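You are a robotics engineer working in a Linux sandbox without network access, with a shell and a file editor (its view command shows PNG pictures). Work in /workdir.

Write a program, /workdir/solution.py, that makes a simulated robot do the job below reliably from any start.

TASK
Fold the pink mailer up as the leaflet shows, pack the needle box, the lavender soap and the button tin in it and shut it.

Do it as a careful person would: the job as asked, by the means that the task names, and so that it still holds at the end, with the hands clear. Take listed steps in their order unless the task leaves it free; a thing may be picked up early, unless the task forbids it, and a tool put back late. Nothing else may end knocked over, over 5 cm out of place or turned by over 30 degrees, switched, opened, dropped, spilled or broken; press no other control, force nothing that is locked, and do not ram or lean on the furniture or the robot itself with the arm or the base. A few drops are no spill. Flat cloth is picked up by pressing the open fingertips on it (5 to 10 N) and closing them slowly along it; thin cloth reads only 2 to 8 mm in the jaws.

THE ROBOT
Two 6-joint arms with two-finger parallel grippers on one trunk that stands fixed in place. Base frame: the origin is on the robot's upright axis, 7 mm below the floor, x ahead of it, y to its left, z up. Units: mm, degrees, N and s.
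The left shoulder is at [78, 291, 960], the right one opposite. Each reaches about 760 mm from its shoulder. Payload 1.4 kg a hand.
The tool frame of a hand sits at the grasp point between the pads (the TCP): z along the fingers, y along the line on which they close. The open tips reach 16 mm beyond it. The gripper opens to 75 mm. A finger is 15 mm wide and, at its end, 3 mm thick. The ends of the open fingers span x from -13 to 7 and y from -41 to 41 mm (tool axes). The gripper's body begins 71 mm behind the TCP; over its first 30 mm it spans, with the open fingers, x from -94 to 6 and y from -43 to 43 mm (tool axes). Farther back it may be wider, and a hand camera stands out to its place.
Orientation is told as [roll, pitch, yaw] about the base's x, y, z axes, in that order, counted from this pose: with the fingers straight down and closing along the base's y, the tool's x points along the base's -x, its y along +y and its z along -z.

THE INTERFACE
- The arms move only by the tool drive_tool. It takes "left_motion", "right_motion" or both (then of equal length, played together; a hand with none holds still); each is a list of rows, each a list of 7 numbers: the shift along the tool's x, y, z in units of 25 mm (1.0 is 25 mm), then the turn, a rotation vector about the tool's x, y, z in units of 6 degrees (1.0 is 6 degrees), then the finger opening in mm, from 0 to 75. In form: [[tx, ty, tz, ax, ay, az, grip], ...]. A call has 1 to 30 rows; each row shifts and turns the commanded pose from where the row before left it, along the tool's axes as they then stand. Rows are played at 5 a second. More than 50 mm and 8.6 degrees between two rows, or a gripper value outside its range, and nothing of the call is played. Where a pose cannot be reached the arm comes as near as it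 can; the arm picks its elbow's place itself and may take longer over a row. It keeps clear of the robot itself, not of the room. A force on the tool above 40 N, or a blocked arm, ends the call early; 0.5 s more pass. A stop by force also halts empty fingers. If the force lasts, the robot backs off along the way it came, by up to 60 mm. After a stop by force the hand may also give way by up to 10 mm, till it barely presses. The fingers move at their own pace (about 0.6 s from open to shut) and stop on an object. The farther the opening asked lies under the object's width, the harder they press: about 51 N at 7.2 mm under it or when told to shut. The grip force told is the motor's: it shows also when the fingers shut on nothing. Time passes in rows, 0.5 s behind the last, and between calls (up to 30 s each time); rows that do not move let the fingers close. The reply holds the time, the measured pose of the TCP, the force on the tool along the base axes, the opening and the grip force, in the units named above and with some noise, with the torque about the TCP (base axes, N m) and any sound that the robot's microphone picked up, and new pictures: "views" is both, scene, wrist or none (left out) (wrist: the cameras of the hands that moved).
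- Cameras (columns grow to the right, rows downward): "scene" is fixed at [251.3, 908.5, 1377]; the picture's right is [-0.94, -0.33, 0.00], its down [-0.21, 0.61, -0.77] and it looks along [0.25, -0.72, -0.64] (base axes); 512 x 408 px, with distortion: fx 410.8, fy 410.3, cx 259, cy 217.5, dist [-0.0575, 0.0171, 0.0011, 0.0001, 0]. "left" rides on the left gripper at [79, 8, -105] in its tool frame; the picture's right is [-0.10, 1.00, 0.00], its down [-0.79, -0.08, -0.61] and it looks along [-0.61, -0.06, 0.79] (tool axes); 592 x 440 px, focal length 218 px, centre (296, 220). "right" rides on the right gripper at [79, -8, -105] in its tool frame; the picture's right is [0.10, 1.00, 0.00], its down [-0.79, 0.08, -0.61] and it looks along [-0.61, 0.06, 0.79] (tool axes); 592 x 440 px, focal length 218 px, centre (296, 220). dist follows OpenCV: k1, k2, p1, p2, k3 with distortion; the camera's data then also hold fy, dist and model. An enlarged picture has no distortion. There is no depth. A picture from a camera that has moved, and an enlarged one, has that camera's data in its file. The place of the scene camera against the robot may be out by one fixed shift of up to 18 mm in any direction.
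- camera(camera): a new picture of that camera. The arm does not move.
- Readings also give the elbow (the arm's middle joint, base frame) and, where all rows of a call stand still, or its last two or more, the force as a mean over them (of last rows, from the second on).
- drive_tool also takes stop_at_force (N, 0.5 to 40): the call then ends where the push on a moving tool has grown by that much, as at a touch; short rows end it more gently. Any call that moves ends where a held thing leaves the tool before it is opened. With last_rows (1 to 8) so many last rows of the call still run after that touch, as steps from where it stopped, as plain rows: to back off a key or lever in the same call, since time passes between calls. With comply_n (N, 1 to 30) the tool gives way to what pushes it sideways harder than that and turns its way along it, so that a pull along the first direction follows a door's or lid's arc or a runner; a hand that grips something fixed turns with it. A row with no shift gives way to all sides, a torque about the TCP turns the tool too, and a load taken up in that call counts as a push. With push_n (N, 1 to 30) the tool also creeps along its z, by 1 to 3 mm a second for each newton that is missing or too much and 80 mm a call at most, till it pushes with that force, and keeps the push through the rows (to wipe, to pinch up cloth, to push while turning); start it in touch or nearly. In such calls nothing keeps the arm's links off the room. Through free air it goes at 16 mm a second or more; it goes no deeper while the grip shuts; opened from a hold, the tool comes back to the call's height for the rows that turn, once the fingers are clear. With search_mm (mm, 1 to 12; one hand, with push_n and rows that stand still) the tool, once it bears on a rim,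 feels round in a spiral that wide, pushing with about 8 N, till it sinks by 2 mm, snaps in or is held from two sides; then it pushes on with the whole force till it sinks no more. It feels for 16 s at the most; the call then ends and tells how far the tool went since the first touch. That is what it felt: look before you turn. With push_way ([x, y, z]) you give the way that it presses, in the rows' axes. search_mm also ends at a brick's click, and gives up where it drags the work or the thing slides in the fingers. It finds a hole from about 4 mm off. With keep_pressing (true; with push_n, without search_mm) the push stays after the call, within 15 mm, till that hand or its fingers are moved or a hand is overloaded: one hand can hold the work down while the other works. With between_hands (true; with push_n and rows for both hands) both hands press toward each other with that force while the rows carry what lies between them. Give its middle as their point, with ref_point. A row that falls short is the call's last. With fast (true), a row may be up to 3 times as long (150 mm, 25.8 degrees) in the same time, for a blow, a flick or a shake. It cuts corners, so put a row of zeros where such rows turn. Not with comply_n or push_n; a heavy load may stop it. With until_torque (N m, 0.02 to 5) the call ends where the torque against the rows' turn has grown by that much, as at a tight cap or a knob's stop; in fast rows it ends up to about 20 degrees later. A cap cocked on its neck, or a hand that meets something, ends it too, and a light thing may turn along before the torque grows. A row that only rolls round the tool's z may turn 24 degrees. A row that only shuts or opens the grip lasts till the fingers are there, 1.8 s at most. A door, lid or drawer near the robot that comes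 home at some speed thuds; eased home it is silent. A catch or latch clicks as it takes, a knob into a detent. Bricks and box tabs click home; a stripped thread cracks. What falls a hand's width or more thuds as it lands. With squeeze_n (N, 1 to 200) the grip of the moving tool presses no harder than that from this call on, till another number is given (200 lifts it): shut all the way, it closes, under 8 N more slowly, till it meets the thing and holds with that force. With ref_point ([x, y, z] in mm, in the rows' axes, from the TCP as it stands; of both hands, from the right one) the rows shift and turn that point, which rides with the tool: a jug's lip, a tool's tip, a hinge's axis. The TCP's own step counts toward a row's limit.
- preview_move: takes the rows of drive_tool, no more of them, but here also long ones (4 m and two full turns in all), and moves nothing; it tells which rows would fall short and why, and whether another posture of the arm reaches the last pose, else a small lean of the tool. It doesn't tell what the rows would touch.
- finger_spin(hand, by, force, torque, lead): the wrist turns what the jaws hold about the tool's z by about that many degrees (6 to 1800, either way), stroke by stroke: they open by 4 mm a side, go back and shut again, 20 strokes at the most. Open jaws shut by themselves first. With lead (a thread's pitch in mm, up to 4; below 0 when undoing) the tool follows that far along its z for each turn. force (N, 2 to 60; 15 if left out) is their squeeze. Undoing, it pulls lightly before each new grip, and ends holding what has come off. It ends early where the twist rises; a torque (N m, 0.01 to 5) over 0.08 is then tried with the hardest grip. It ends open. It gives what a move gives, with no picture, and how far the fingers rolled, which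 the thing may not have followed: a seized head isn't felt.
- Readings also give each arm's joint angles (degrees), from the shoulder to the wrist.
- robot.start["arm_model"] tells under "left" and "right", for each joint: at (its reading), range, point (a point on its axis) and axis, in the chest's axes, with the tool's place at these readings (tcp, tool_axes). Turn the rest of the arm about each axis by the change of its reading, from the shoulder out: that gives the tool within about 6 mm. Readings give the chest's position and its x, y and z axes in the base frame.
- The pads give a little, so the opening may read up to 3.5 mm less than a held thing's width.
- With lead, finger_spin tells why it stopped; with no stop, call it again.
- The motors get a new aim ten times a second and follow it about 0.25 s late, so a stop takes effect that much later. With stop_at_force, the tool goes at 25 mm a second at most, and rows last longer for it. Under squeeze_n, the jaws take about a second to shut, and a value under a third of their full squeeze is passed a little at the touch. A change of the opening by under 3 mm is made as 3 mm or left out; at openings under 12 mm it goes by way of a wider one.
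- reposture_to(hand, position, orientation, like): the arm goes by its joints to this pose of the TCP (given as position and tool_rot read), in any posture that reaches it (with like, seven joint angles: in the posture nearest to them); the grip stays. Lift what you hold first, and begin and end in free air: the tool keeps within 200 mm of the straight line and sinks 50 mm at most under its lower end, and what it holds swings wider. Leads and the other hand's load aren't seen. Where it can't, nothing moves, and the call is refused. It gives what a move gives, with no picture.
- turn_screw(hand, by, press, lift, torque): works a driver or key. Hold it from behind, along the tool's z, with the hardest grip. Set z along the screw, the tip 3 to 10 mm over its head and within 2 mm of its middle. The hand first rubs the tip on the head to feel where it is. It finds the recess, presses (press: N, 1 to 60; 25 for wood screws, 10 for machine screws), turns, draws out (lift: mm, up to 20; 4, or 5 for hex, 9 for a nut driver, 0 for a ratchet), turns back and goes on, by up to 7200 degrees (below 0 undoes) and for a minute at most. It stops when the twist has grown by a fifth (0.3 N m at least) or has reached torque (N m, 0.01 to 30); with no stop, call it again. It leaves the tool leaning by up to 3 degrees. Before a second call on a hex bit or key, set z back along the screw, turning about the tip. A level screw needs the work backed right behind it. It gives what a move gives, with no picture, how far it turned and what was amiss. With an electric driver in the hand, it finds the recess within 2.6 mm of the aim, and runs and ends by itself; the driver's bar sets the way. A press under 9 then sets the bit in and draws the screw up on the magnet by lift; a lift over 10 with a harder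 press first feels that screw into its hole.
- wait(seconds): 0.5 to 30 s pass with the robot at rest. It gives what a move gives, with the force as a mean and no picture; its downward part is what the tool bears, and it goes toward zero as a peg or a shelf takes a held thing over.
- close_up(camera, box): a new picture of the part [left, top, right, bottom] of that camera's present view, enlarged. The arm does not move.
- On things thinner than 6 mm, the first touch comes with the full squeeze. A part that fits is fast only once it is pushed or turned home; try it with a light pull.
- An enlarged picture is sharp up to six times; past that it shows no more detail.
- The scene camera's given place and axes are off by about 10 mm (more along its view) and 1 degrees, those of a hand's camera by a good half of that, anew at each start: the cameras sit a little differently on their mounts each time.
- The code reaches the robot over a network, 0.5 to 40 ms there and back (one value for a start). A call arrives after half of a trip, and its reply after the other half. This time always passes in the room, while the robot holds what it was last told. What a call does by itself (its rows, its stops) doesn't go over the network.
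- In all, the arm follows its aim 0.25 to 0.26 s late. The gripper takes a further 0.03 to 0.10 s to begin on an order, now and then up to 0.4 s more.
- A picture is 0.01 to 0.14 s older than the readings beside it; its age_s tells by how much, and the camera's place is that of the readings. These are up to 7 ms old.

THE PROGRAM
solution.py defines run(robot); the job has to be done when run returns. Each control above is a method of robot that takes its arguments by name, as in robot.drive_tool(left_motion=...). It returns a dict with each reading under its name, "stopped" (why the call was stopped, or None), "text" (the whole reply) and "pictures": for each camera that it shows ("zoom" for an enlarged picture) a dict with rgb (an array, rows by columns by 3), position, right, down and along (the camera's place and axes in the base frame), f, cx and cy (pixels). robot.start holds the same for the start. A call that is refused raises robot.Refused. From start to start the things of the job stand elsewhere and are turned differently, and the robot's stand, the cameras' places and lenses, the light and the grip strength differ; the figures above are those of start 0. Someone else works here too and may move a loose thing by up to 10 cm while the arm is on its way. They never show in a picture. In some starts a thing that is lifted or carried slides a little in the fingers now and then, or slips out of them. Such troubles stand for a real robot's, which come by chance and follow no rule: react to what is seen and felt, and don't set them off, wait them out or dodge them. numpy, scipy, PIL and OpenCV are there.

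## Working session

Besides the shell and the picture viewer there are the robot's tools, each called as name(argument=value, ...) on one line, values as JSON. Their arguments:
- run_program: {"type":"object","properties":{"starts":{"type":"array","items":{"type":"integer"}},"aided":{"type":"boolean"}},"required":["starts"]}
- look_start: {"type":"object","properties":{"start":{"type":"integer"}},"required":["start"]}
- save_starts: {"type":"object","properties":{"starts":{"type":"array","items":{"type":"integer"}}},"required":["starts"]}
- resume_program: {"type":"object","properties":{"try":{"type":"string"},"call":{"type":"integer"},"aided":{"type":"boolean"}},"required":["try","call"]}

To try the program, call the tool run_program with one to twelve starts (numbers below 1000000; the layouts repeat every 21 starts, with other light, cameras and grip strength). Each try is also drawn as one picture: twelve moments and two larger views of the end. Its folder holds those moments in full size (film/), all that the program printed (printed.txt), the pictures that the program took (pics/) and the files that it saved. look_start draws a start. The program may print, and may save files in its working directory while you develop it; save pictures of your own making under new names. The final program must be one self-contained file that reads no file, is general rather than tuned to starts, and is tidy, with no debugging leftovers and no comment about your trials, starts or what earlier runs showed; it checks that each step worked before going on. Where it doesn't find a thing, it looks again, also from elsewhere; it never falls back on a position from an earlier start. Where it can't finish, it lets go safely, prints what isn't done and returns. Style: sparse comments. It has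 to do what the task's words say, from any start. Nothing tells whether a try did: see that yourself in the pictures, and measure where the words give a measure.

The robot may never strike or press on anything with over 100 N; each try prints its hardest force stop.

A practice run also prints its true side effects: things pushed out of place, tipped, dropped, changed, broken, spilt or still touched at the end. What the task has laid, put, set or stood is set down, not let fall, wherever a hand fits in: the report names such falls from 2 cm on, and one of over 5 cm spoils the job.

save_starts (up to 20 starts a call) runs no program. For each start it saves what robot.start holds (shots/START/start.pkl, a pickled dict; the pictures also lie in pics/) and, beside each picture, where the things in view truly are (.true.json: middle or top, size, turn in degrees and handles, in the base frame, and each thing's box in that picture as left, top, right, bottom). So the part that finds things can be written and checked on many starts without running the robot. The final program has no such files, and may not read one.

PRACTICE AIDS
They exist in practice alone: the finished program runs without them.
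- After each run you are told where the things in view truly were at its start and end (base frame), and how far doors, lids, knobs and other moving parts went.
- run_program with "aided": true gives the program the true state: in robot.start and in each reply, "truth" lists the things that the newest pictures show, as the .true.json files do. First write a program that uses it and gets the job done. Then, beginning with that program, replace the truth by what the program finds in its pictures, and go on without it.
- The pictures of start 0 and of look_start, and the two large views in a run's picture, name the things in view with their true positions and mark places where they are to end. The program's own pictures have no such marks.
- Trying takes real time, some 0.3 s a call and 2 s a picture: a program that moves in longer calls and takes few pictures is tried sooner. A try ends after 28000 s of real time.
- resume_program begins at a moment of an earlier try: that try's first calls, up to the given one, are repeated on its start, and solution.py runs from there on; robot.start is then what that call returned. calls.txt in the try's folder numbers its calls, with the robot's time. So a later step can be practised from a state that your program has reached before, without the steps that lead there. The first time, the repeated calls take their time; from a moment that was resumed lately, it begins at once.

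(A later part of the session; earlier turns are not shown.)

View /workdir/v/a.png

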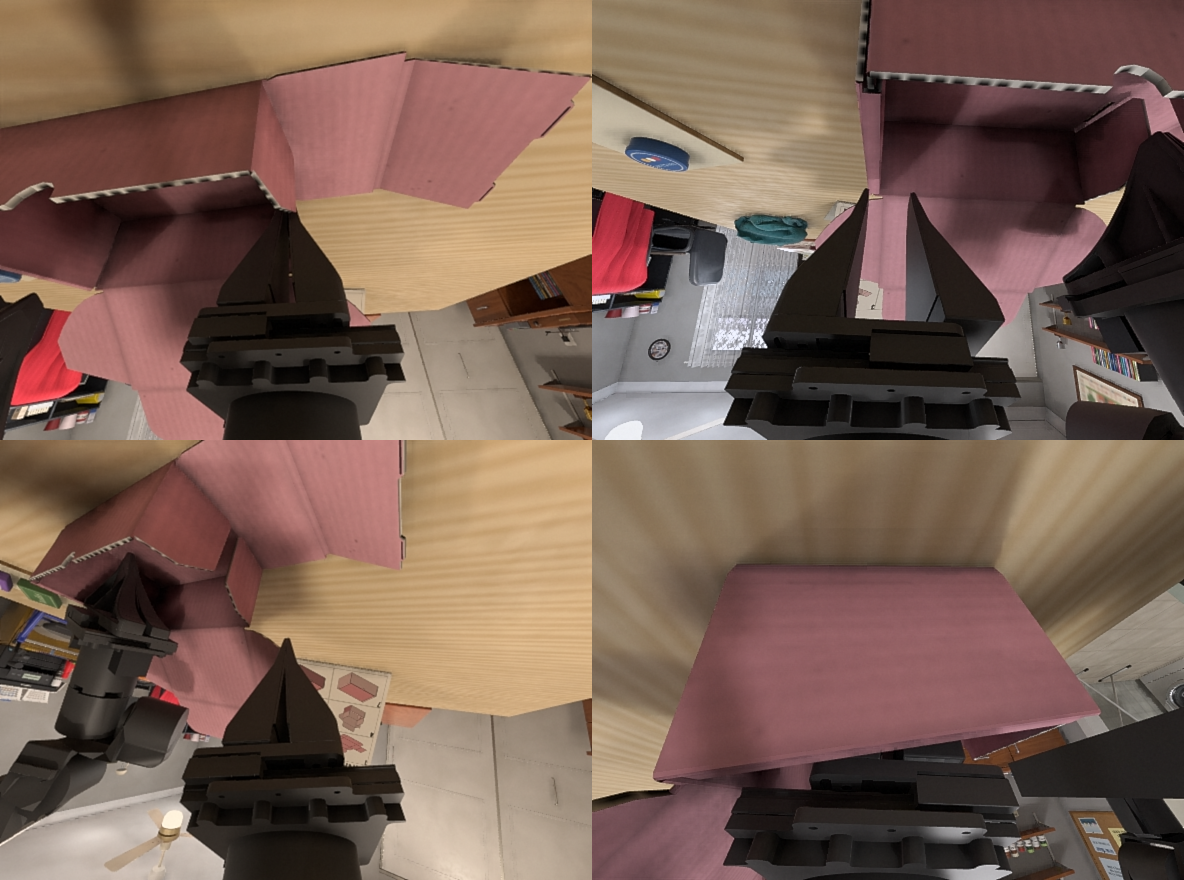

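```bash
cd /workdir && head -20 runs/061_start9/printed.txt; cat > exp/e36.py <<'E'
def run(robot):
    rig,H,m=resume(robot,'064_start9/roll_side1')
    print(fmt(m))
    sh=H.share
    def share(*a):
        r=sh(*a);plan_of(H,(r[3] or [])+r[2]);return r
    H.share=share
    nt=H.note
    H.note=lambda arm,tag:nt(arm,'.'+tag)
    step(H,'raise_side',-1)
E
./build.sh exp/e36.py && python3 exp/dry.py
```

```text
   plan [11, 1] 2 (0, 'right', True)
== 293 raise_side1 [397, 47, 732] y-104 front=76 back=73 fe-=82 be-=79 fe+=79 be+=82 o+=44 t+=4 i+=33
   plan ['-', 12] 13 (0, 'right', True)
300 .roll r 131,-14,69 e 3,-6,-4 F 3,1,1 w69.5 [396, 47, 732] y-102 back=92 be-=89 i-=29 fe+=85 be+=89 o+=74 i+=36
302 .roll r 101,-10,74 e -1,-2,-0 F 1,0,-1 w66.6 fe+=90 o+=90 t+=8 i+=45
304 .roll r 80,-6,66 e 1,2,-3 F 3,-2,3 w57.6 t+=16 i+=72
306 .roll r 80,-5,55 e -2,3,0 F 3,-1,3 w41.1 i+=108
308 .roll r 86,-4,41 e 1,-2,2 F -5,2,1 w35.4 i+=128
310 .roll r 88,-2,38 e -2,-8,10 F 5,-5,11 w28.1 t+=24
312 .roll r 89,-3,6 e -6,-27,-6 F -2,-2,31 w30.8 t+=39 i+=120
314 .s10 r 90,-3,6 e -5,-27,-6 F -3,-1,30 w30.4 
316 .s50 r 96,-3,6 e 1,-27,-7 F 2,0,29 w15.7 front=78 t+=47 i+=125
318 .s4 r 93,-3,6 e -2,-27,-6 F -2,-1,29 w22.8 i+=121
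320 .s50 r 100,-3,5 e 5,-27,-7 F -2,-1,29 w9.0 t+=54 i+=125
322 .s4 r 97,-3,5 e 2,-27,-7 F 0,-1,29 w13.5 front=80 t+=52 i+=122
== 326 roll_side1 [397, 47, 732] y-102 lid=-38 o+=86 t+=34 i+=88
0
   plan [0, '-'] 90 ()
Traceback (most recent call last):
[409.2  29.7 732.5] y-102.6 front=87 back=87 lid=-38 tuck=-1 fe-=80 be-=87 w-=1 i-=29 fe+=90 be+=90 o+=90 t+=90 i+=90
   plan [0, '-'] 5 (0, 'left', True)
      [50.  -5.   1.4] z [-0.3 -0.2 -0.9] x [ 1.  -0.  -0.3] [ 36.  51.  85.  37.  19. -40.] -1
      [-264.2   -8.    -1.1] z [ 0.4  0.4 -0.9] x [-0.2 -0.9 -0.4] [  8.  41. 108.  17. -27.  32.] -1
      [-251.2   -8.    -1.1] z [ 0.4  0.4 -0.9] x [-0.2 -0.9 -0.4] [  6.  40. 110.  15. -27.  30.] -1
      [-224.8   -8.    43.4] z [ 0.4  0.4 -0.9] x [-0.2 -0.9 -0.4] [  2.  32. 111.  20. -26.  26.] -1
      [-183.7   -8.    81.6] z [ 0.4  0.4 -0.9] x [-0.2 -0.9 -0.4] [ -4.  25. 112.  24. -24.  19.] -1
      [-139.3   -8.   101.3] z [ 0.4  0.4 -0.9] x [-0.2 -0.9 -0.4] [-11.  22. 112.  25. -21.  12.] -1
      [-101.8   -8.   105. ] z [ 0.4  0.4 -0.9] x [-0.2 -0.9 -0.4] [-17.  21. 112.  23. -19.   6.] -1
      [-67.2  -8.   95.6] z [ 0.4  0.4 -0.9] x [-0.2 -0.9 -0.4] [-22.  23. 112.  19. -17.   1.] -1
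== 344 raise_side- 
dry ok, sim time 28
```

resume_program(try="064_start9", call=328, aided=true)

```text
start 9: the program ran to its end; ended at 564 s after 23 calls; force stops 0; side effects: swap box is still touched; picture: runs/065_start9/film.png
truly, at the start (base frame, mm): pink mailer middle [438.0, -27.0, 732.0], turned -31.0 degrees; needle box middle [362.0, -337.0, 746.0], turned 101.0 degrees; pink mailer inside top [440.0, -24.0, 733.0], turned -31.0 degrees; lavender soap middle [268.0, -349.0, 747.0], turned 92.0 degrees; button tin middle [457.0, -325.0, 747.0], turned 97.0 degrees; narrow cream board middle [362.0, -337.0, 734.0], turned 97.0 degrees; pink mailer left front ear middle [287.0, -43.0, 732.0], turned to -0.0 degrees (shut 90.0, open 0.0); pink mailer left wall top middle [288.0, 64.0, 732.0], turned to 0.0 degrees (shut 90.0, open 0.0); pink mailer left outer wall middle [322.0, 43.0, 732.0], turned to -0.0 degrees (shut 90.0, open 0.0); pink mailer left inner wall middle [255.0, 84.0, 732.0], turned to 0.0 degrees (shut 90.0, open 0.0); pink mailer front wall middle [389.0, -107.0, 732.0], turned to 0.0 degrees (shut 90.0, open 0.0); pink mailer left back ear middle [383.0, 113.0, 732.0], turned to 0.0 degrees (shut 90.0, open 0.0); pink mailer right front ear middle [493.0, -168.0, 732.0], turned to -0.0 degrees (shut 90.0, open 0.0); pink mailer back wall middle [486.0, 52.0, 732.0], turned to -0.0 degrees (shut 90.0, open 0.0); pink mailer left lid wing middle [436.0, 189.0, 732.0], turned to 0.0 degrees (shut 90.0, open 0.0); pink mailer right outer wall middle [553.0, -98.0, 732.0], turned to -0.0 degrees (shut 90.0, open 0.0)
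truly, at the end (base frame, mm): pink mailer middle [408.0, 38.0, 732.0], turned -101.0 degrees; needle box middle [332.0, -343.0, 746.0], turned 101.0 degrees; lavender soap middle [268.0, -349.0, 747.0], turned 92.0 degrees; button tin middle [457.0, -325.0, 747.0], turned 97.0 degrees; pink mailer right inner wall middle [390.0, -52.0, 769.0], turned to 89.9 degrees (shut 90.0, open 0.0); pink mailer right outer wall middle [388.0, -59.0, 769.0], turned to 89.6 degrees (shut 90.0, open 0.0); pink mailer right back ear middle [421.0, -62.0, 768.0], turned to 89.5 degrees (shut 90.0, open 0.0); pink mailer right wall top middle [389.0, -55.0, 805.0], turned to 89.5 degrees (shut 90.0, open 0.0); pink mailer front wall middle [351.0, 49.0, 768.0], turned to 87.8 degrees (shut 90.0, open 0.0); pink mailer back wall middle [465.0, 26.0, 768.0], turned to 87.6 degrees (shut 90.0, open 0.0); pink mailer left lid wing middle [523.0, 131.0, 846.0], turned to 1.2 degrees (shut 90.0, open 0.0); pink mailer left inner wall middle [449.0, 244.0, 749.0], turned to 28.7 degrees (shut 90.0, open 0.0); pink mailer left back ear middle [460.0, 129.0, 768.0], turned to 79.4 degrees (shut 90.0, open 0.0); pink mailer left wall top middle [442.0, 209.0, 732.0], turned to -0.6 degrees (shut 90.0, open 0.0); pink mailer left front ear middle [395.0, 142.0, 768.0], turned to 79.7 degrees (shut 90.0, open 0.0); pink mailer left outer wall middle [434.0, 170.0, 732.0], turned to 0.2 degrees (shut 90.0, open 0.0)
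truly, parts that move: pink mailer left front ear turns from 90 (shut) to 0 (open) degrees: -0 at the start, -0 to 90.7 on the way, 79.7 at the end; pink mailer left wall top turns from 90 (shut) to 0 (open) degrees: 0 at the start, -0.6 to 6.2 on the way, -0.6 at the end; pink mailer left outer wall turns from 90 (shut) to 0 (open) degrees: -0 at the start, -0 to 11.1 on the way, 0.2 at the end; pink mailer left inner wall turns from 90 (shut) to 0 (open) degrees: 0 at the start, 0 to 43.8 on the way, 28.7 at the end; pink mailer front wall turns from 90 (shut) to 0 (open) degrees: 0 at the start, 0 to 91.4 on the way, 87.8 at the end; pink mailer left back ear turns from 90 (shut) to 0 (open) degrees: 0 at the start, 0 to 87.3 on the way, 79.4 at the end; pink mailer right front ear turns from 90 (shut) to 0 (open) degrees: -0 at the start, -0 to 90.1 on the way, 89.5 at the end; pink mailer back wall turns from 90 (shut) to 0 (open) degrees: -0 at the start, -0 to 87.8 on the way, 87.6 at the end
[409.2  29.7 732.5] y-102.6 front=87 back=87 lid=-38 tuck=-1 fe-=80 be-=87 w-=1 i-=29 fe+=90 be+=90 o+=90 t+=90 i+=90
   plan [0, '-'] 5 (0, 'left', True)
      [50.  -5.   1.4] z [-0.3 -0.2 -0.9] x [ 1.  -0.  -0.3] [ 36.  51.  85.  37.  19. -40.] -1
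      [-264.2   -8.    -1.1] z [ 0.4  0.4 -0.9] x [-0.2 -0.9 -0.4] [  8.  41. 108.  17. -27.  32.] -1
      [-251.2   -8.    -1.1] z [ 0.4  0.4 -0.9] x [-0.2 -0.9 -0.4] [  6.  40. 110.  15. -27.  30.] -1
      [-224.8   -8.    43.4] z [ 0.4  0.4 -0.9] x [-0.2 -0.9 -0.4] [  2.  32. 111.  20. -26.  26.] -1
      [-183.7   -8.    81.6] z [ 0.4  0.4 -0.9] x [-0.2 -0.9 -0.4] [ -4.  25. 112.  24. -24.  19.] -1
      [-139.3   -8.   101.3] z [ 0.4  0.4 -0.9] x [-0.2 -0.9 -0.4] [-11.  22. 112.  25. -21.  12.] -1
      [-101.8   -8.   105. ] z [ 0.4  0.4 -0.9] x [-0.2 -0.9 -0.4] [-17.  21. 112.  23. -19.   6.] -1
      [-67.2  -8.   95.6] z [ 0.4  0.4 -0.9] x [-0.2 -0.9 -0.4] [-22.  23. 112.  19. -17.   1.] -1
335 .g1.00 l -247,27,20 e 5,35,21 F -3,4,-1  [408, 38, 732] y-101 front=88 back=88 lid=-39 fe-=80 be-=79 i-=29 fe+=90 be+=90 o+=90 t+=90 i+=90
337 .g0.30 l -217,28,70 e 8,36,27 F -3,5,-2  o-=11 t-=6 i-=44
339 .g0.30 l -177,21,109 e 7,29,28 F -2,2,-3  o-=0 t-=-1 i-=29
341 .g0.49 l -133,18,132 e 6,26,30 F -2,2,-1  
343 .g2.00 l -96,16,136 e 6,24,31 F -1,4,-1  
345 .g2.00 l -59,12,122 e 8,20,27 F -1,-0,2  
347 .g2.00 l -60,12,121 e 8,20,26 F 0,-0,2  
== 351 raise_side-
```

```bash
cd /workdir
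cat > exp/e36.py <<'E'
def run(robot):
    rig=Rig(Spy(robot));L,R=rig.arms
    def err(tag): print(tag,'L',(L.tip-L.aim[0]).round(1),'R',(R.tip-R.aim[0]).round(1),L.felt.round())
    up=vec(330,330,800)
    def press():
        rig.move(L,dict(at=up,axes=DOWN));err('up')
        rig.move(L,dict(at=up-Z*55,step=10),dict(at=up-Z*70,step=4),dict(push=-14*Z,rows=3));err('pressed')
    def lift(tag):
        err('after '+tag)
        rig.move(L,dict(push=0*Z,rows=2),dict(at=up));err('lifted')
        t,a=L.aim
        r=rig.robot.reposture_to(hand='left',position=(t-a@TIP).tolist(),orientation=Rotation.from_matrix(a@DOWN).as_euler('xyz',degrees=True).tolist());t0=rig.reply['t'];rig.take(r);L.command=L.aim
        print('repost',r['t']-t0);rig.move(L,dict(at=up+10*Z),dict(at=up));err('resynced')
    press()
    print(rig.robot.preview_move(left_motion=[[0,0,0,0,0,0,75]])['text'])
    r=rig.robot.drive_tool(right_motion=[[0,-.3,-.3,0,0,0,75]]*5+[[0,.3,.3,0,0,0,75]]*5,stop_at_force=0.5);rig.take(r);R.restart()
    lift('force stop')
    press()
    r=rig.robot.drive_tool(right_motion=[[-1.9,0,0,0,0,0,75]]*12);rig.take(r);R.restart();print([ (k,r[k]) for k in r if 'reach' in k])
    lift('reach')
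E
./build.sh exp/e36.py
```

```text
(no output)
```

run_program(starts=[9])

```text
start 9: the program ran to its end; ended at 19 s after 13 calls; force stops 0; side effects: none; picture: runs/066_start9/film.png
truly, at the start (base frame, mm): pink mailer middle [438.0, -27.0, 732.0], turned -31.0 degrees; needle box middle [362.0, -337.0, 746.0], turned 101.0 degrees; pink mailer inside top [440.0, -24.0, 733.0], turned -31.0 degrees; lavender soap middle [268.0, -349.0, 747.0], turned 92.0 degrees; button tin middle [457.0, -325.0, 747.0], turned 97.0 degrees; narrow cream board middle [362.0, -337.0, 734.0], turned 97.0 degrees; pink mailer left front ear middle [287.0, -43.0, 732.0], turned to -0.0 degrees (shut 90.0, open 0.0); pink mailer left wall top middle [288.0, 64.0, 732.0], turned to 0.0 degrees (shut 90.0, open 0.0); pink mailer left outer wall middle [322.0, 43.0, 732.0], turned to -0.0 degrees (shut 90.0, open 0.0); pink mailer left inner wall middle [255.0, 84.0, 732.0], turned to 0.0 degrees (shut 90.0, open 0.0); pink mailer front wall middle [389.0, -107.0, 732.0], turned to 0.0 degrees (shut 90.0, open 0.0); pink mailer left back ear middle [383.0, 113.0, 732.0], turned to 0.0 degrees (shut 90.0, open 0.0); pink mailer right front ear middle [493.0, -168.0, 732.0], turned to -0.0 degrees (shut 90.0, open 0.0); pink mailer back wall middle [486.0, 52.0, 732.0], turned to -0.0 degrees (shut 90.0, open 0.0); pink mailer left lid wing middle [436.0, 189.0, 732.0], turned to 0.0 degrees (shut 90.0, open 0.0); pink mailer right outer wall middle [553.0, -98.0, 732.0], turned to -0.0 degrees (shut 90.0, open 0.0)
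truly, at the end (base frame, mm): pink mailer middle [438.0, -27.0, 732.0], turned -31.0 degrees; needle box middle [362.0, -337.0, 746.0], turned 101.0 degrees; pink mailer inside top [440.0, -24.0, 733.0], turned -31.0 degrees; lavender soap middle [268.0, -349.0, 747.0], turned 92.0 degrees; button tin middle [457.0, -325.0, 747.0], turned 97.0 degrees; pink mailer left lid wing middle [436.0, 189.0, 732.0], turned to 0.0 degrees (shut 90.0, open 0.0); pink mailer left back ear middle [383.0, 113.0, 732.0], turned to 0.0 degrees (shut 90.0, open 0.0); narrow cream board middle [362.0, -337.0, 734.0], turned 97.0 degrees; pink mailer right front ear middle [493.0, -168.0, 732.0], turned to -0.0 degrees (shut 90.0, open 0.0); pink mailer left inner wall middle [255.0, 84.0, 732.0], turned to 0.0 degrees (shut 90.0, open 0.0); pink mailer left wall top middle [288.0, 64.0, 732.0], turned to 0.0 degrees (shut 90.0, open 0.0); pink mailer right inner wall middle [620.0, -139.0, 732.0], turned to 0.0 degrees (shut 90.0, open 0.0); pink mailer tuck flap middle [579.0, 205.0, 732.0], turned to -0.0 degrees (shut 90.0, open 0.0); pink mailer right wall top middle [587.0, -119.0, 732.0], turned to 0.0 degrees (shut 90.0, open 0.0); pink mailer left outer wall middle [322.0, 43.0, 732.0], turned to -0.0 degrees (shut 90.0, open 0.0); pink mailer lid middle [534.0, 130.0, 732.0], turned to -0.0 degrees (shut 90.0, open 0.0)
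truly, parts that move: pink mailer left front ear turns from 90 (shut) to 0 (open) degrees: -0 at the start, -0 to -0 on the way, -0 at the end; pink mailer left wall top turns from 90 (shut) to 0 (open) degrees: 0 at the start, 0 to 0 on the way, 0 at the end; pink mailer left outer wall turns from 90 (shut) to 0 (open) degrees: -0 at the start, -0 to -0 on the way, -0 at the end; pink mailer left inner wall turns from 90 (shut) to 0 (open) degrees: 0 at the start, 0 to 0 on the way, 0 at the end; pink mailer front wall turns from 90 (shut) to 0 (open) degrees: 0 at the start, 0 to 0 on the way, 0 at the end; pink mailer left back ear turns from 90 (shut) to 0 (open) degrees: 0 at the start, 0 to 0 on the way, 0 at the end; pink mailer right front ear turns from 90 (shut) to 0 (open) degrees: -0 at the start, -0 to -0 on the way, -0 at the end; pink mailer back wall turns from 90 (shut) to 0 (open) degrees: -0 at the start, -0 to -0 on the way, -0 at the end
up L [-4.6  1.5 -0.1] R [0.1 0.3 0. ] [-3. -1.  0.]
pressed L [-5.3  2.2 -0. ] R [0.1 0.3 0. ] [ 0.  1. 16.]
every row is in reach
   ## STOP 4 stopped in row 1 (right hand): the force on the tool changed by as much as was asked; the commanded pose now lies on the row's line, as far along as the tool got
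after force stop L [-5.2  2.2  0.4] R [0. 0. 0.] [1. 1. 3.]
lifted L [10.1  4.1 20.4] R [0. 0. 0.] [-0. -0. -2.]
repost 0.7000000000000011
resynced L [-2.9  2.4 -0.9] R [0. 0. 0.] [-0.  1.  2.]
up L [-3.1  2.5 -2.9] R [0. 0. 0.] [-1.  0.  2.]
pressed L [-4.8  2.   0.3] R [0. 0. 0.] [-0.  2. 18.]
[('right hand out of reach, approached as far as the arm can', 'row 4 (row 4: joint 4 at its end (1 is at the shoulder); short by 17.0 mm and 0.0 degrees)')]
after reach L [-4.8  1.8  0.2] R [0. 0. 0.] [-1.  2. 19.]
lifted L [6.5 3.3 0.3] R [ 2.9 -0.   3.3] [-1. -0. -2.]
repost 0.6999999999999993
resynced L [-3.1  2.  -0.7] R [ 2.9 -0.   3.3] [0. 1. 2.]
```

```bash
cd /workdir
python3 - <<'E'
import re
p='src/20_arm.py';s=open(p).read()
a=s.index("            hitch = self.reply['stopped']");b=s.index("    def settle")
s=s[:a]+'''            stop = self.reply['stopped']
            hitch = stop or ''.join(self.reply[key] for key in self.reply if 'out of reach' in key)
            for arm in (self.arms if stop else plans if hitch else ()):
                arm.command, arm.unsure = arm.reading, True
                if 'left the tool' not in hitch:
                    arm.restart()
            if 'left the tool' in hitch:  # card slides in the fingers, too: whoever carries checks the grip
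                due = numbers[min(int(re.search(r'row (\\d+)|$', hitch)[1] or 30), len(numbers)) - 1]
                plans = {arm: plans.get(arm) or arm.plan([{}]) for arm in self.arms}
            elif hitch:
                raise Trouble(hitch)

    def confirm(self, arm):
        """A stop changes the robot's commanded pose: set it to a known one again."""
        if arm.unsure:
            tip, axes = arm.command
            angles = Rotation.from_matrix(axes @ DOWN).as_euler('xyz', degrees=True)
            with contextlib.suppress(self.robot.Refused):
                self.take(self.robot.reposture_to(hand=arm.side, position=(tip - axes @ TIP).tolist(),
                                                  orientation=angles.tolist()))
                arm.unsure = False

'''+s[b:]
s=s.replace("self.grip, self.spot = self.width, 0 * Z","self.grip, self.spot, self.unsure = self.width, 0 * Z, False")
open(p,'w').write(s)
p='src/10_base.py';s=open(p).read()
s=s.replace("import itertools\n","import contextlib\nimport itertools\n");open(p,'w').write(s)
p='src/60_work.py';s=open(p).read()
s=s.replace("""    def travel(self, arm, q, grip=None):
""","""    def travel(self, arm, q, grip=None):
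        self.rig.confirm(arm)
""");open(p,'w').write(s)
p='src/70_job.py';s=open(p).read()
a=s.index("        clicks = self.rig.clicks\n");b=s.index("        self.rig.move(arm, dict(grip=24, rows=8))")
s=s[:a]+'''        for grip in (0, 13, 0, 16, 0, 13):
            if self.rig.clicks < clicks + 2:
                self.rig.move(arm, dict(push=-24 * Z, spot=PALM_EDGE, grip=grip, rows=3), dict(rows=4), squeeze_n=30)
                self.note(arm, f'.g{grip}')
'''+s[b:]
s=s.replace("""        self.rig.move(arm, *path[5:-1], dict(path[-1]""","""        clicks = self.rig.clicks
        self.rig.move(arm, *path[5:-1], dict(path[-1]""")
open(p,'w').write(s)
E
./build.sh exp/e35.py && python3 exp/dry.py
```

```text
   plan ['-', 12] 13 (0, 'right', True)
== 313 roll_side1 
0
   plan [0, '-'] 4 (0, 'left', True)
== 330 raise_side- 
   plan [11, '-'] 18 (0, 'left', True)
== 348 roll_side- 
0
== 354 parked 
== state tray call 354
dry ok, sim time 110
```

resume_program(try="061_start9", call=293, aided=true)

```text
start 9: the program ran to its end; ended at 532 s after 31 calls; force stops 0; side effects: swap box left back ear is still touched; picture: runs/067_start9/film.png
truly, at the start (base frame, mm): pink mailer middle [438.0, -27.0, 732.0], turned -31.0 degrees; needle box middle [362.0, -337.0, 746.0], turned 101.0 degrees; pink mailer inside top [440.0, -24.0, 733.0], turned -31.0 degrees; lavender soap middle [268.0, -349.0, 747.0], turned 92.0 degrees; button tin middle [457.0, -325.0, 747.0], turned 97.0 degrees; narrow cream board middle [362.0, -337.0, 734.0], turned 97.0 degrees; pink mailer left front ear middle [287.0, -43.0, 732.0], turned to -0.0 degrees (shut 90.0, open 0.0); pink mailer left wall top middle [288.0, 64.0, 732.0], turned to 0.0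 degrees (shut 90.0, open 0.0); pink mailer left outer wall middle [322.0, 43.0, 732.0], turned to -0.0 degrees (shut 90.0, open 0.0); pink mailer left inner wall middle [255.0, 84.0, 732.0], turned to 0.0 degrees (shut 90.0, open 0.0); pink mailer front wall middle [389.0, -107.0, 732.0], turned to 0.0 degrees (shut 90.0, open 0.0); pink mailer left back ear middle [383.0, 113.0, 732.0], turned to 0.0 degrees (shut 90.0, open 0.0); pink mailer right front ear middle [493.0, -168.0, 732.0], turned to -0.0 degrees (shut 90.0, open 0.0); pink mailer back wall middle [486.0, 52.0, 732.0], turned to -0.0 degrees (shut 90.0, open 0.0); pink mailer left lid wing middle [436.0, 189.0, 732.0], turned to 0.0 degrees (shut 90.0, open 0.0); pink mailer right outer wall middle [553.0, -98.0, 732.0], turned to -0.0 degrees (shut 90.0, open 0.0)
truly, at the end (base frame, mm): pink mailer middle [401.0, 39.0, 732.0], turned -102.0 degrees; needle box middle [332.0, -343.0, 746.0], turned 101.0 degrees; pink mailer inside top [405.0, 38.0, 733.0], turned -102.0 degrees; button tin middle [457.0, -325.0, 747.0], turned 97.0 degrees; pink mailer right wall top middle [380.0, -56.0, 807.0], turned to 50.4 degrees (shut 90.0, open 0.0); pink mailer left back ear middle [451.0, 127.0, 766.0], turned to 87.1 degrees (shut 90.0, open 0.0); pink mailer left front ear middle [388.0, 143.0, 769.0], turned to 81.9 degrees (shut 90.0, open 0.0); pink mailer right inner wall middle [385.0, -33.0, 780.0], turned to 94.9 degrees (shut 90.0, open 0.0); pink mailer left outer wall middle [429.0, 171.0, 732.0], turned to 0.6 degrees (shut 90.0, open 0.0); pink mailer right outer wall middle [380.0, -58.0, 769.0], turned to 89.0 degrees (shut 90.0, open 0.0); pink mailer right front ear middle [347.0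, -47.0, 769.0], turned to 89.4 degrees (shut 90.0, open 0.0); pink mailer right lid wing middle [463.0, -91.0, 848.0], turned to 0.9 degrees (shut 90.0, open 0.0); pink mailer left wall top middle [438.0, 210.0, 732.0], turned to -0.5 degrees (shut 90.0, open 0.0); pink mailer left lid wing middle [511.0, 132.0, 848.0], turned to 1.2 degrees (shut 90.0, open 0.0); pink mailer back wall middle [455.0, 27.0, 769.0], turned to 91.3 degrees (shut 90.0, open 0.0); pink mailer front wall middle [342.0, 52.0, 768.0], turned to 84.9 degrees (shut 90.0, open 0.0)
truly, parts that move: pink mailer left front ear turns from 90 (shut) to 0 (open) degrees: -0 at the start, -0 to 89.1 on the way, 81.9 at the end; pink mailer left wall top turns from 90 (shut) to 0 (open) degrees: 0 at the start, -0.5 to 0 on the way, -0.5 at the end; pink mailer left outer wall turns from 90 (shut) to 0 (open) degrees: -0 at the start, -0 to 0.6 on the way, 0.6 at the end; pink mailer left inner wall turns from 90 (shut) to 0 (open) degrees: 0 at the start, 0 to 28.7 on the way, 28.6 at the end; pink mailer front wall turns from 90 (shut) to 0 (open) degrees: 0 at the start, 0 to 92.4 on the way, 84.9 at the end; pink mailer left back ear turns from 90 (shut) to 0 (open) degrees: 0 at the start, 0 to 87.8 on the way, 87.1 at the end; pink mailer right front ear turns from 90 (shut) to 0 (open) degrees: -0 at the start, -0 to 90.1 on the way, 89.4 at the end; pink mailer back wall turns from 90 (shut) to 0 (open) degrees: -0 at the start, -0 to 91.3 on the way, 91.3 at the end
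   plan ['-', 12] 13 (0, 'right', True)
300 .hook r 82,26,53 e -0,1,-3 F 3,-1,3 w41.7 [402, 44, 732] y-105 front=91 back=71 fe-=89 be-=79 i-=29 fe+=90 be+=91 o+=90 t+=16 i+=113
303 .back l -94,19,42 e 1,0,-2 F 0,-1,11 w3.0 [401, 39, 732] y-102 front=86 back=86 fe-=82 be-=88 be+=89 o+=87 t+=11 i+=124
   ## STOP 11 stopped in row 9 (right hand): the held thing left the tool; the commanded pose is now the measured one
306 .palm r 100,17,14 e 5,-8,2 F 3,0,19 w9.0 back=91 o+=90 t+=65 i+=115
308 .g0 r 103,15,8 e 8,-11,-4 F 5,-1,30 w8.8 
310 .g13 r 102,15,9 e 7,-11,-4 F 3,-1,29 w14.3 t+=70 i+=105
312 .g0 r 103,15,9 e 8,-10,-4 F 4,-1,30 w9.4 i+=110
314 .g16 r 101,17,9 e 6,-9,-3 F 3,-2,29 w16.9 t+=72 i+=101
316 .g0 r 101,17,9 e 6,-9,-3 F 3,-1,28 w15.3 t+=71 i+=103
318 .g13 r 101,17,9 e 6,-9,-3 F 3,-1,30 w15.1 
320 .open r 98,18,11 e 3,-8,-2 F -1,-1,27 w24.1 
== 324 roll_side1 t+=50 i+=95
0
```

```bash
cd /workdir
python3 - <<'E'
p='src/70_job.py';s=open(p).read()
s=s.replace("""        self.note(arm, '.palm')
""","""        if not second:
            self.rig.move(self.holder, dict(push=0 * Z, rows=3))
        self.note(arm, '.palm')
""")
open(p,'w').write(s)
E
./build.sh exp/e35.py && python3 exp/dry.py | tail -1
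```

```text
dry ok, sim time 111
```

resume_program(try="061_start9", call=293, aided=true)

```text
start 9: the program ran to its end; ended at 601 s after 77 calls; force stops 0; side effects: none; picture: runs/068_start9/film.png
truly, at the start (base frame, mm): pink mailer middle [438.0, -27.0, 732.0], turned -31.0 degrees; needle box middle [362.0, -337.0, 746.0], turned 101.0 degrees; pink mailer inside top [440.0, -24.0, 733.0], turned -31.0 degrees; lavender soap middle [268.0, -349.0, 747.0], turned 92.0 degrees; button tin middle [457.0, -325.0, 747.0], turned 97.0 degrees; narrow cream board middle [362.0, -337.0, 734.0], turned 97.0 degrees; pink mailer left front ear middle [287.0, -43.0, 732.0], turned to -0.0 degrees (shut 90.0, open 0.0); pink mailer left wall top middle [288.0, 64.0, 732.0], turned to 0.0 degrees (shut 90.0, open 0.0); pink mailer left outer wall middle [322.0, 43.0, 732.0], turned to -0.0 degrees (shut 90.0, open 0.0); pink mailer left inner wall middle [255.0, 84.0, 732.0], turned to 0.0 degrees (shut 90.0, open 0.0); pink mailer front wall middle [389.0, -107.0, 732.0], turned to 0.0 degrees (shut 90.0, open 0.0); pink mailer left back ear middle [383.0, 113.0, 732.0], turned to 0.0 degrees (shut 90.0, open 0.0); pink mailer right front ear middle [493.0, -168.0, 732.0], turned to -0.0 degrees (shut 90.0, open 0.0); pink mailer back wall middle [486.0, 52.0, 732.0], turned to -0.0 degrees (shut 90.0, open 0.0); pink mailer left lid wing middle [436.0, 189.0, 732.0], turned to 0.0 degrees (shut 90.0, open 0.0); pink mailer right outer wall middle [553.0, -98.0, 732.0], turned to -0.0 degrees (shut 90.0, open 0.0)
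truly, at the end (base frame, mm): pink mailer middle [400.0, 41.0, 732.0], turned -101.0 degrees; needle box middle [332.0, -343.0, 746.0], turned 101.0 degrees; lavender soap middle [268.0, -349.0, 747.0], turned 92.0 degrees; button tin middle [457.0, -325.0, 747.0], turned 97.0 degrees; narrow cream board middle [362.0, -337.0, 734.0], turned 97.0 degrees; pink mailer left wall top middle [419.0, 134.0, 805.0], turned to 89.3 degrees (shut 90.0, open 0.0); pink mailer left front ear middle [388.0, 141.0, 767.0], turned to 89.5 degrees (shut 90.0, open 0.0); pink mailer right lid wing middle [468.0, -89.0, 847.0], turned to 0.9 degrees (shut 90.0, open 0.0); pink mailer left outer wall middle [420.0, 138.0, 769.0], turned to 89.6 degrees (shut 90.0, open 0.0); pink mailer left lid wing middle [514.0, 135.0, 847.0], turned to 1.2 degrees (shut 90.0, open 0.0); pink mailer right wall top middle [382.0, -52.0, 805.0], turned to 92.4 degrees (shut 90.0, open 0.0); pink mailer right outer wall middle [381.0, -56.0, 769.0], turned to 89.6 degrees (shut 90.0, open 0.0); pink mailer right inner wall middle [382.0, -49.0, 769.0], turned to 87.1 degrees (shut 90.0, open 0.0); pink mailer front wall middle [345.0, 52.0, 768.0], turned to 89.2 degrees (shut 90.0, open 0.0)
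truly, parts that move: pink mailer left front ear turns from 90 (shut) to 0 (open) degrees: -0 at the start, -0 to 90.1 on the way, 89.5 at the end; pink mailer left wall top turns from 90 (shut) to 0 (open) degrees: 0 at the start, -0.5 to 90.4 on the way, 89.3 at the end; pink mailer left outer wall turns from 90 (shut) to 0 (open) degrees: -0 at the start, -0 to 90.4 on the way, 89.6 at the end; pink mailer left inner wall turns from 90 (shut) to 0 (open) degrees: 0 at the start, 0 to 118.8 on the way, 90.1 at the end; pink mailer front wall turns from 90 (shut) to 0 (open) degrees: 0 at the start, 0 to 92.4 on the way, 89.2 at the end; pink mailer left back ear turns from 90 (shut) to 0 (open) degrees: 0 at the start, 0 to 90.1 on the way, 89.5 at the end; pink mailer right front ear turns from 90 (shut) to 0 (open) degrees: -0 at the start, -0 to 90 on the way, 89.5 at the end; pink mailer back wall turns from 90 (shut) to 0 (open) degrees: -0 at the start, -0 to 91.3 on the way, 89.1 at the end
   plan ['-', 12] 13 (0, 'right', True)
300 .hook r 82,27,53 e 0,2,-2 F 1,-1,2 w41.7 [402, 45, 732] y-105 front=91 back=71 fe-=89 be-=79 i-=29 fe+=90 be+=91 o+=90 t+=15 i+=113
303 .back l -94,17,41 e 1,-2,-3 F 0,-2,9 w3.0 [400, 41, 732] y-103 front=86 back=88 fe-=82 be-=88 be+=89 o+=86 t+=11 i+=122
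   ## STOP 11 stopped in row 5 (right hand): the held thing left the tool; the commanded pose is now the measured one
   ## STOP 12 stopped in row 5 (right hand): the held thing left the tool; the commanded pose is now the measured one
308 .palm r 99,19,15 e 4,-7,2 F 6,0,17 w8.7 [400, 40, 732] y-103 back=91 o+=90 t+=63 i+=117
310 .g0 r 101,17,9 e 6,-9,-3 F 4,0,29 w8.7 
312 .g13 r 100,18,10 e 5,-8,-3 F 4,-3,28 w13.3 [400, 40, 732] y-102 t+=69 i+=108
314 .g0 r 101,18,9 e 6,-8,-3 F 5,-0,27 w9.0 [400, 41, 732] y-102 t+=73
316 .g16 r 100,19,10 e 5,-7,-2 F 3,-1,28 w16.1 [399, 41, 732] y-102 t+=70
318 .g0 r 101,20,10 e 6,-6,-2 F 4,-1,27 w9.1 [400, 41, 732] y-102 t+=72
   ## 26 heard: click, click
320 .g13 r 100,21,10 e 5,-5,-2 F 0,-1,26 w13.3 [399, 41, 732] y-102 front=88 t+=93 i+=87
322 .open r 96,21,11 e 1,-5,-2 F -1,-1,26 w24.1 [399, 40, 732] y-102 
== 326 roll_side1 [400, 42, 732] y-101 
2
   plan [0, '-'] 6 (0, 'left', True)
== 344 raise_side- [400, 41, 732] y-101 back=88 be-=84 o-=41 i-=40
   plan [11, '-'] 18 (0, 'left', True)
351 .hook l -85,20,51 e -3,-5,-4 F -1,-4,3 w41.1 [400, 41, 732] y-102 lid=-39 fe-=89 be-=89 o-=86 t-=11 i-=119
   ## STOP 59 stopped in row 9 (left hand): the held thing left the tool; the commanded pose is now the measured one
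354 .palm l -96,23,15 e -1,-3,2 F -5,-5,20 w11.4 [400, 41, 732] y-101 o-=90 t-=69 i-=110
   ## 62 heard: click, click
356 .g0 l -98,20,9 e -3,-6,-3 F -4,-3,28 w8.8 t-=80 i-=100
358 .open l -93,22,10 e 2,-4,-2 F 0,-5,28 w23.9 t-=90 i-=90
== 362 roll_side- 
4
== 370 parked 
== state tray call 370
```

```bash
cd /workdir
python3 mont.py v/a.png 3 1 $(ls runs/068_start9/pics/*.png | tail -3)
```

```text
(no output)
```

View /workdir/v/a.png

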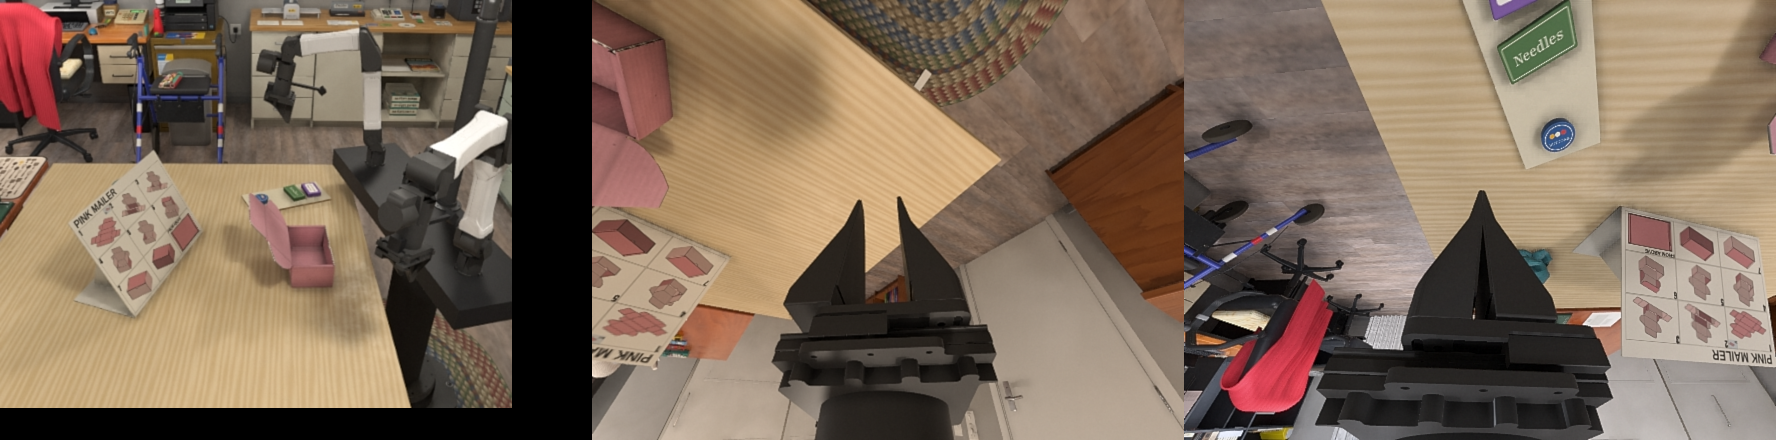

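```bash
cd /workdir
cat exp/lay.py; python3 - <<'E'
import json,glob
for s in range(20):
    T={}
    for f in glob.glob(f'/workdir/shots/{s}/pics/*.true.json'):
        d=json.load(open(f))
        for t in (d if isinstance(d,list) else d.get('things',d)): T[t['name']]=t
    if s==0: print(T['needle box'],[k for k in T if 'mailer' not in k])
    print(s,*[f"{k.split()[-1]}{[round(x) for x in T[k]['centre'][:2]]}{T[k]['yaw']:.0f}" for k in ('pink mailer','narrow cream board','needle box','lavender soap','button tin') if k in T])
E
```

```text
exec(open('/workdir/exp/off.py').read())
import json
ims=[]
for n in range(20):
    r=_R();r.start=pickle.load(open(f'/workdir/shots/{n}/start.pkl','rb'));rig=Rig(r);T={}
    for f in glob.glob(f'/workdir/shots/{n}/pics/*.true.json'):
        t=json.load(open(f));T.update({x['name']:x for x in (t if isinstance(t,list) else t['things'])})
    z=T['pink mailer']['centre'][2];v=View(r.start['pictures']['scene'],rig)
    x,y=np.meshgrid(np.arange(950,50,-3.),np.arange(700,-500,-3.),indexing='ij');px=v.project(np.dstack([x,y,0*x+z])).astype(np.float32)
    im=cv2.remap(v.rgb[...,::-1].copy(),px[...,0],px[...,1],cv2.INTER_LINEAR)
    P=lambda x,y:(int((700-y)/3),int((950-x)/3))
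    for s in(300,-300): cv2.circle(im,P(60,s),520//3,(255,0,0),1)
    cv2.line(im,P(185,420),P(185,-420),(0,0,255),1);cv2.drawMarker(im,P(400,0),(0,0,0));cv2.putText(im,f"{n} {T['pink mailer']['yaw']:.0f}",(5,20),0,.6,(0,255,255),2);ims.append(im)
grid(ims,4)
{'name': 'needle box', 'centre': [448.0, -164.0, 763.0], 'size': [85.0, 45.0, 16.0], 'yaw': -107.0, 'tilt': 0, 'foot_top_z': [755.0, 771.0], 'box': [108, 206, 162, 234]} ['needle box', 'lavender soap', 'button tin', 'narrow cream board']
0 mailer[424, 273]-23 board[448, -164]-111 box[448, -164]-107 soap[536, -198]-116 tin[359, -130]-111
1 mailer[431, 182]-70 board[375, -245]22 box[375, -245]26 soap[340, -157]17 tin[411, -333]22
2 mailer[360, 378]-66 box[606, 18]-10 soap[628, 111]-19 tin[583, -74]-14
3 mailer[438, 219]-35 box[556, -175]-98 soap[649, -195]-107 tin[464, -155]-102
4 mailer[402, 229]-148 board[359, -264]12 box[359, -264]16 soap[338, -171]7 tin[379, -357]12
5 mailer[447, 288]-128 box[536, -220]-111 soap[622, -261]-120 tin[450, -180]-115
6 mailer[423, 362]-53 box[594, -40]-168 soap[608, -134]-177 tin[580, 54]-172
7 mailer[356, 199]-69 box[564, -96]-50 soap[641, -39]-59 tin[488, -152]-54
8 mailer[448, 91]-105 box[539, -342]143 soap[477, -414]134 tin[601, -270]139
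9 mailer[438, -27]-31 board[362, -337]97 box[362, -337]101 soap[268, -349]92 tin[457, -325]97
10 mailer[462, 71]-97 board[512, -295]-110 box[512, -295]-106 soap[601, -326]-115 tin[422, -263]-110
11 mailer[363, 178]-151 board[429, -196]77 box[429, -196]81 soap[336, -175]72 tin[521, -217]77
12 mailer[401, 77]-139 board[497, -351]-3 box[497, -351]1 soap[502, -256]-8 tin[492, -446]-3
13 mailer[427, 121]-63 board[382, -280]100 box[382, -280]104 soap[289, -296]95 tin[476, -264]100
14 mailer[331, 326]-72 box[515, -26]-94 soap[609, -39]-103 tin[421, -12]-98
15 mailer[299, 142]-65 board[433, -287]158 box[433, -287]162 soap[398, -375]153 tin[468, -199]158
16 mailer[457, 249]156 box[520, -233]21 soap[492, -142]12 tin[547, -325]17
17 mailer[473, 138]-36 box[463, -274]-169 soap[475, -368]-178 tin[451, -179]-173
18 mailer[460, 276]-99 box[513, -128]-97 soap[606, -147]-106 tin[420, -110]-101
19 mailer[446, 123]-93 box[478, -289]49 soap[411, -222]40 tin[545, -357]45
```

```bash
cd /workdir && python3 - <<'E'
p='src/30_model.py';s=open(p).read()
s=s.rstrip('\n')+'''


class Thing:
    """One of the things to pack: its size, its place in the mailer and where it was last seen."""

    def __init__(self, name, size, slot):
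        self.name, self.size, self.slot = name, vec(*size), slot
        self.round = size[0] == size[1]
        self.top, self.yaw = None, 0.0


'''
open(p,'w').write(s)
p='src/55_strokes.py';s=open(p).read()
s=s.replace('''def pins(''','''def carrying(mailer, thing, yaw, goal, goal_yaw):
    """A stroke that takes a thing by its sides, across a yaw, and sets it down with its top at a goal."""
    def point(top, angle, up, grip, **more):
        return dict(at=top + (up + 5 - thing.size[2]) * Z, options=pinching(heading(angle + 90)), shape=mailer,
                    wish=lambda tools: (angle_to(tools @ heading_up, Z) / 18) ** 2, steady=900, grip=grip, step=14,
                    **more)

    heading_up, width = vec(-sin(15), 0, -cos(15)), thing.size[1]
    return [point(thing.top, yaw, 55, width + 20), point(thing.top, yaw, 0, width + 20),
            point(goal, goal_yaw, 95, width, turned=turn(Z * (goal_yaw - yaw))),
            point(goal, goal_yaw, 0, width + 7, touch=['floor'])]


def pins(''')
open(p,'w').write(s)
E
./build.sh; cat > exp/pk.py <<'E'
exec(open('/workdir/exp/feas.py').read())
import json
def truth(n):
    T={}
    for f in glob.glob(f'/workdir/shots/{n}/pics/*.true.json'):
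        t=json.load(open(f));T.update({x['name']:x for x in (t if isinstance(t,list) else t['things'])})
    return T
if __name__=='__main__':
  for n in range(20):
    T=truth(n);H=job_at((400,100,-90),{'front':89,'back':89,'lid':-38,**{(k,s):90 for s in(-1,1) for k in('front ear','back ear','outer','top','inner')}},T['pink mailer']['centre'][2]);m=H.mailer;o=f'{n:2}'
    for th in Thing('needle box',(85,45,16),(-55.5,5)),Thing('lavender soap',(75,50,17),(53,5)),Thing('button tin',(51,51,17),(-2.5,5)):
        t=T[th.name];th.top=vec(*t['centre'])+Z*th.size[2]/2;o+=' |'
        for arm in H.rig.arms:
            best=(99,None)
            for yaw in (range(0,180,30) if th.round else [t['yaw']]):
                for g in (0,180):
                    c,p=H.planner.stroke(arm,carrying(m,th,yaw,m.at(*th.slot,th.size[2]+1.4),m.yaw+g+90*(not th.round)))
                    if c<best[0]: best=c,p
            c,p=best
            o+=f" {c:3.0f}/{np.degrees(np.arcsin(-p[1]['axes'][2,0])):3.0f}" if p else '    -   '
    print(o,flush=True)
E
OMP_NUM_THREADS=1 python3 exp/pk.py
```

```text
 0 |    -       -    |    -       -    |  56/ 15  57/ 15
 1 |    -       -    |    -       -    |    -     62/ 20
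 2 |    -       -    |    -       -    |    -     62/ 20
 3 |    -       -    |    -       -    |  71/ 30  56/ 15
 4 |    -       -    |    -       -    |    -     62/ 20
 5 |    -       -    |    -       -    |  74/ 35  56/ 15
 6 |    -       -    |    -       -    |    -       -   
 7 |    -       -    |    -       -    |  89/ 35  56/ 15
 8 |    -       -    |    -       -    |    -     57/ 15
 9 |    -       -    |    -       -    |    -     56/ 15
10 |    -       -    |    -       -    |  82/ 45  56/ 15
11 |    -       -    |    -       -    |  87/ 50  56/ 15
12 |    -       -    |    -       -    |    -     57/ 15
13 |    -       -    |    -       -    |    -     62/ 20
14 |    -       -    |    -       -    |    -       -   
15 |    -       -    |    -       -    |  77/ 40  62/ 20
16 |    -       -    |    -       -    |    -     56/ 15
17 |    -       -    |    -       -    |  74/ 35  56/ 15
18 |    -       -    |    -       -    |  56/ 15  56/ 15
19 |    -       -    |    -       -    |    -     62/ 20
```

```bash
cd /workdir && cat > /tmp/t.py <<'E'
__name__='x';exec(open('/workdir/exp/pk.py').read())
T=truth(9);H=job_at((400,100,-90),{'front':89,'back':89,'lid':-38,**{(k,s):90 for s in(-1,1) for k in('front ear','back ear','outer','top','inner')}},732);m=H.mailer
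th=Thing('needle box',(85,45,16),(-55.5,5));t=T[th.name];th.top=vec(*t['centre'])+Z*8;arm=H.rig.right
for g in(0,180):
  for p in carrying(m,th,t['yaw'],m.at(*th.slot,17.4),m.yaw+90+g):
    ax=p['options'];at=np.tile(p['at'],(len(ax),1));q,sl=arm.joints_for(at,ax);w=p['wish'](ax)
    lack=H.planner.crowding(arm,q,p['grip'],[p['shape']],[],p.get('touch',()))
    print(' '.join(f"{np.degrees(np.arcsin(-a[2,0])):.0f}:{l:.0f}" for a,s,l,ww in zip(ax,sl,lack,w) if s>3.5 and ww<6))
E
OMP_NUM_THREADS=1 python3 /tmp/t.py
```

```text
20:-6 15:-6 10:-6 5:-6 0:-6 -5:-6 -10:-6 -15:-6 -20:-6 -25:-6 55:-6 50:-6 45:-6 40:-6 35:-6 30:-6 25:-6 20:-6 15:-6 10:-6 5:-6 -0:-6 -5:-6 -10:-6 -15:-6 -20:-6 -25:-6
20:-6 15:-6 10:-6 5:-6 0:-6 -5:-6 -10:-6 -15:-6 -20:-6 -25:-6 55:12 50:-1 45:-6 40:-6 35:-6 30:-6 25:-6 20:-6 15:-6 10:-6 5:-6 -0:-6 -5:-6 -10:-6 -15:-6 -20:-6 -25:-6
55:-6 50:-6 45:-6 40:-6 35:-6
55:22 50:22 45:22 40:22 35:22 30:23 25:22
20:-6 15:-6 10:-6 5:-6 0:-6 -5:-6 -10:-6 -15:-6 -20:-6 -25:-6 55:-6 50:-6 45:-6 40:-6 35:-6 30:-6 25:-6 20:-6 15:-6 10:-6 5:-6 -0:-6 -5:-6 -10:-6 -15:-6 -20:-6 -25:-6
20:-6 15:-6 10:-6 5:-6 0:-6 -5:-6 -10:-6 -15:-6 -20:-6 -25:-6 55:12 50:-1 45:-6 40:-6 35:-6 30:-6 25:-6 20:-6 15:-6 10:-6 5:-6 -0:-6 -5:-6 -10:-6 -15:-6 -20:-6 -25:-6
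55:-6 50:-6 45:-6 40:-6 35:-6
55:22 50:22 45:22 40:22 35:22 30:23 25:22
```

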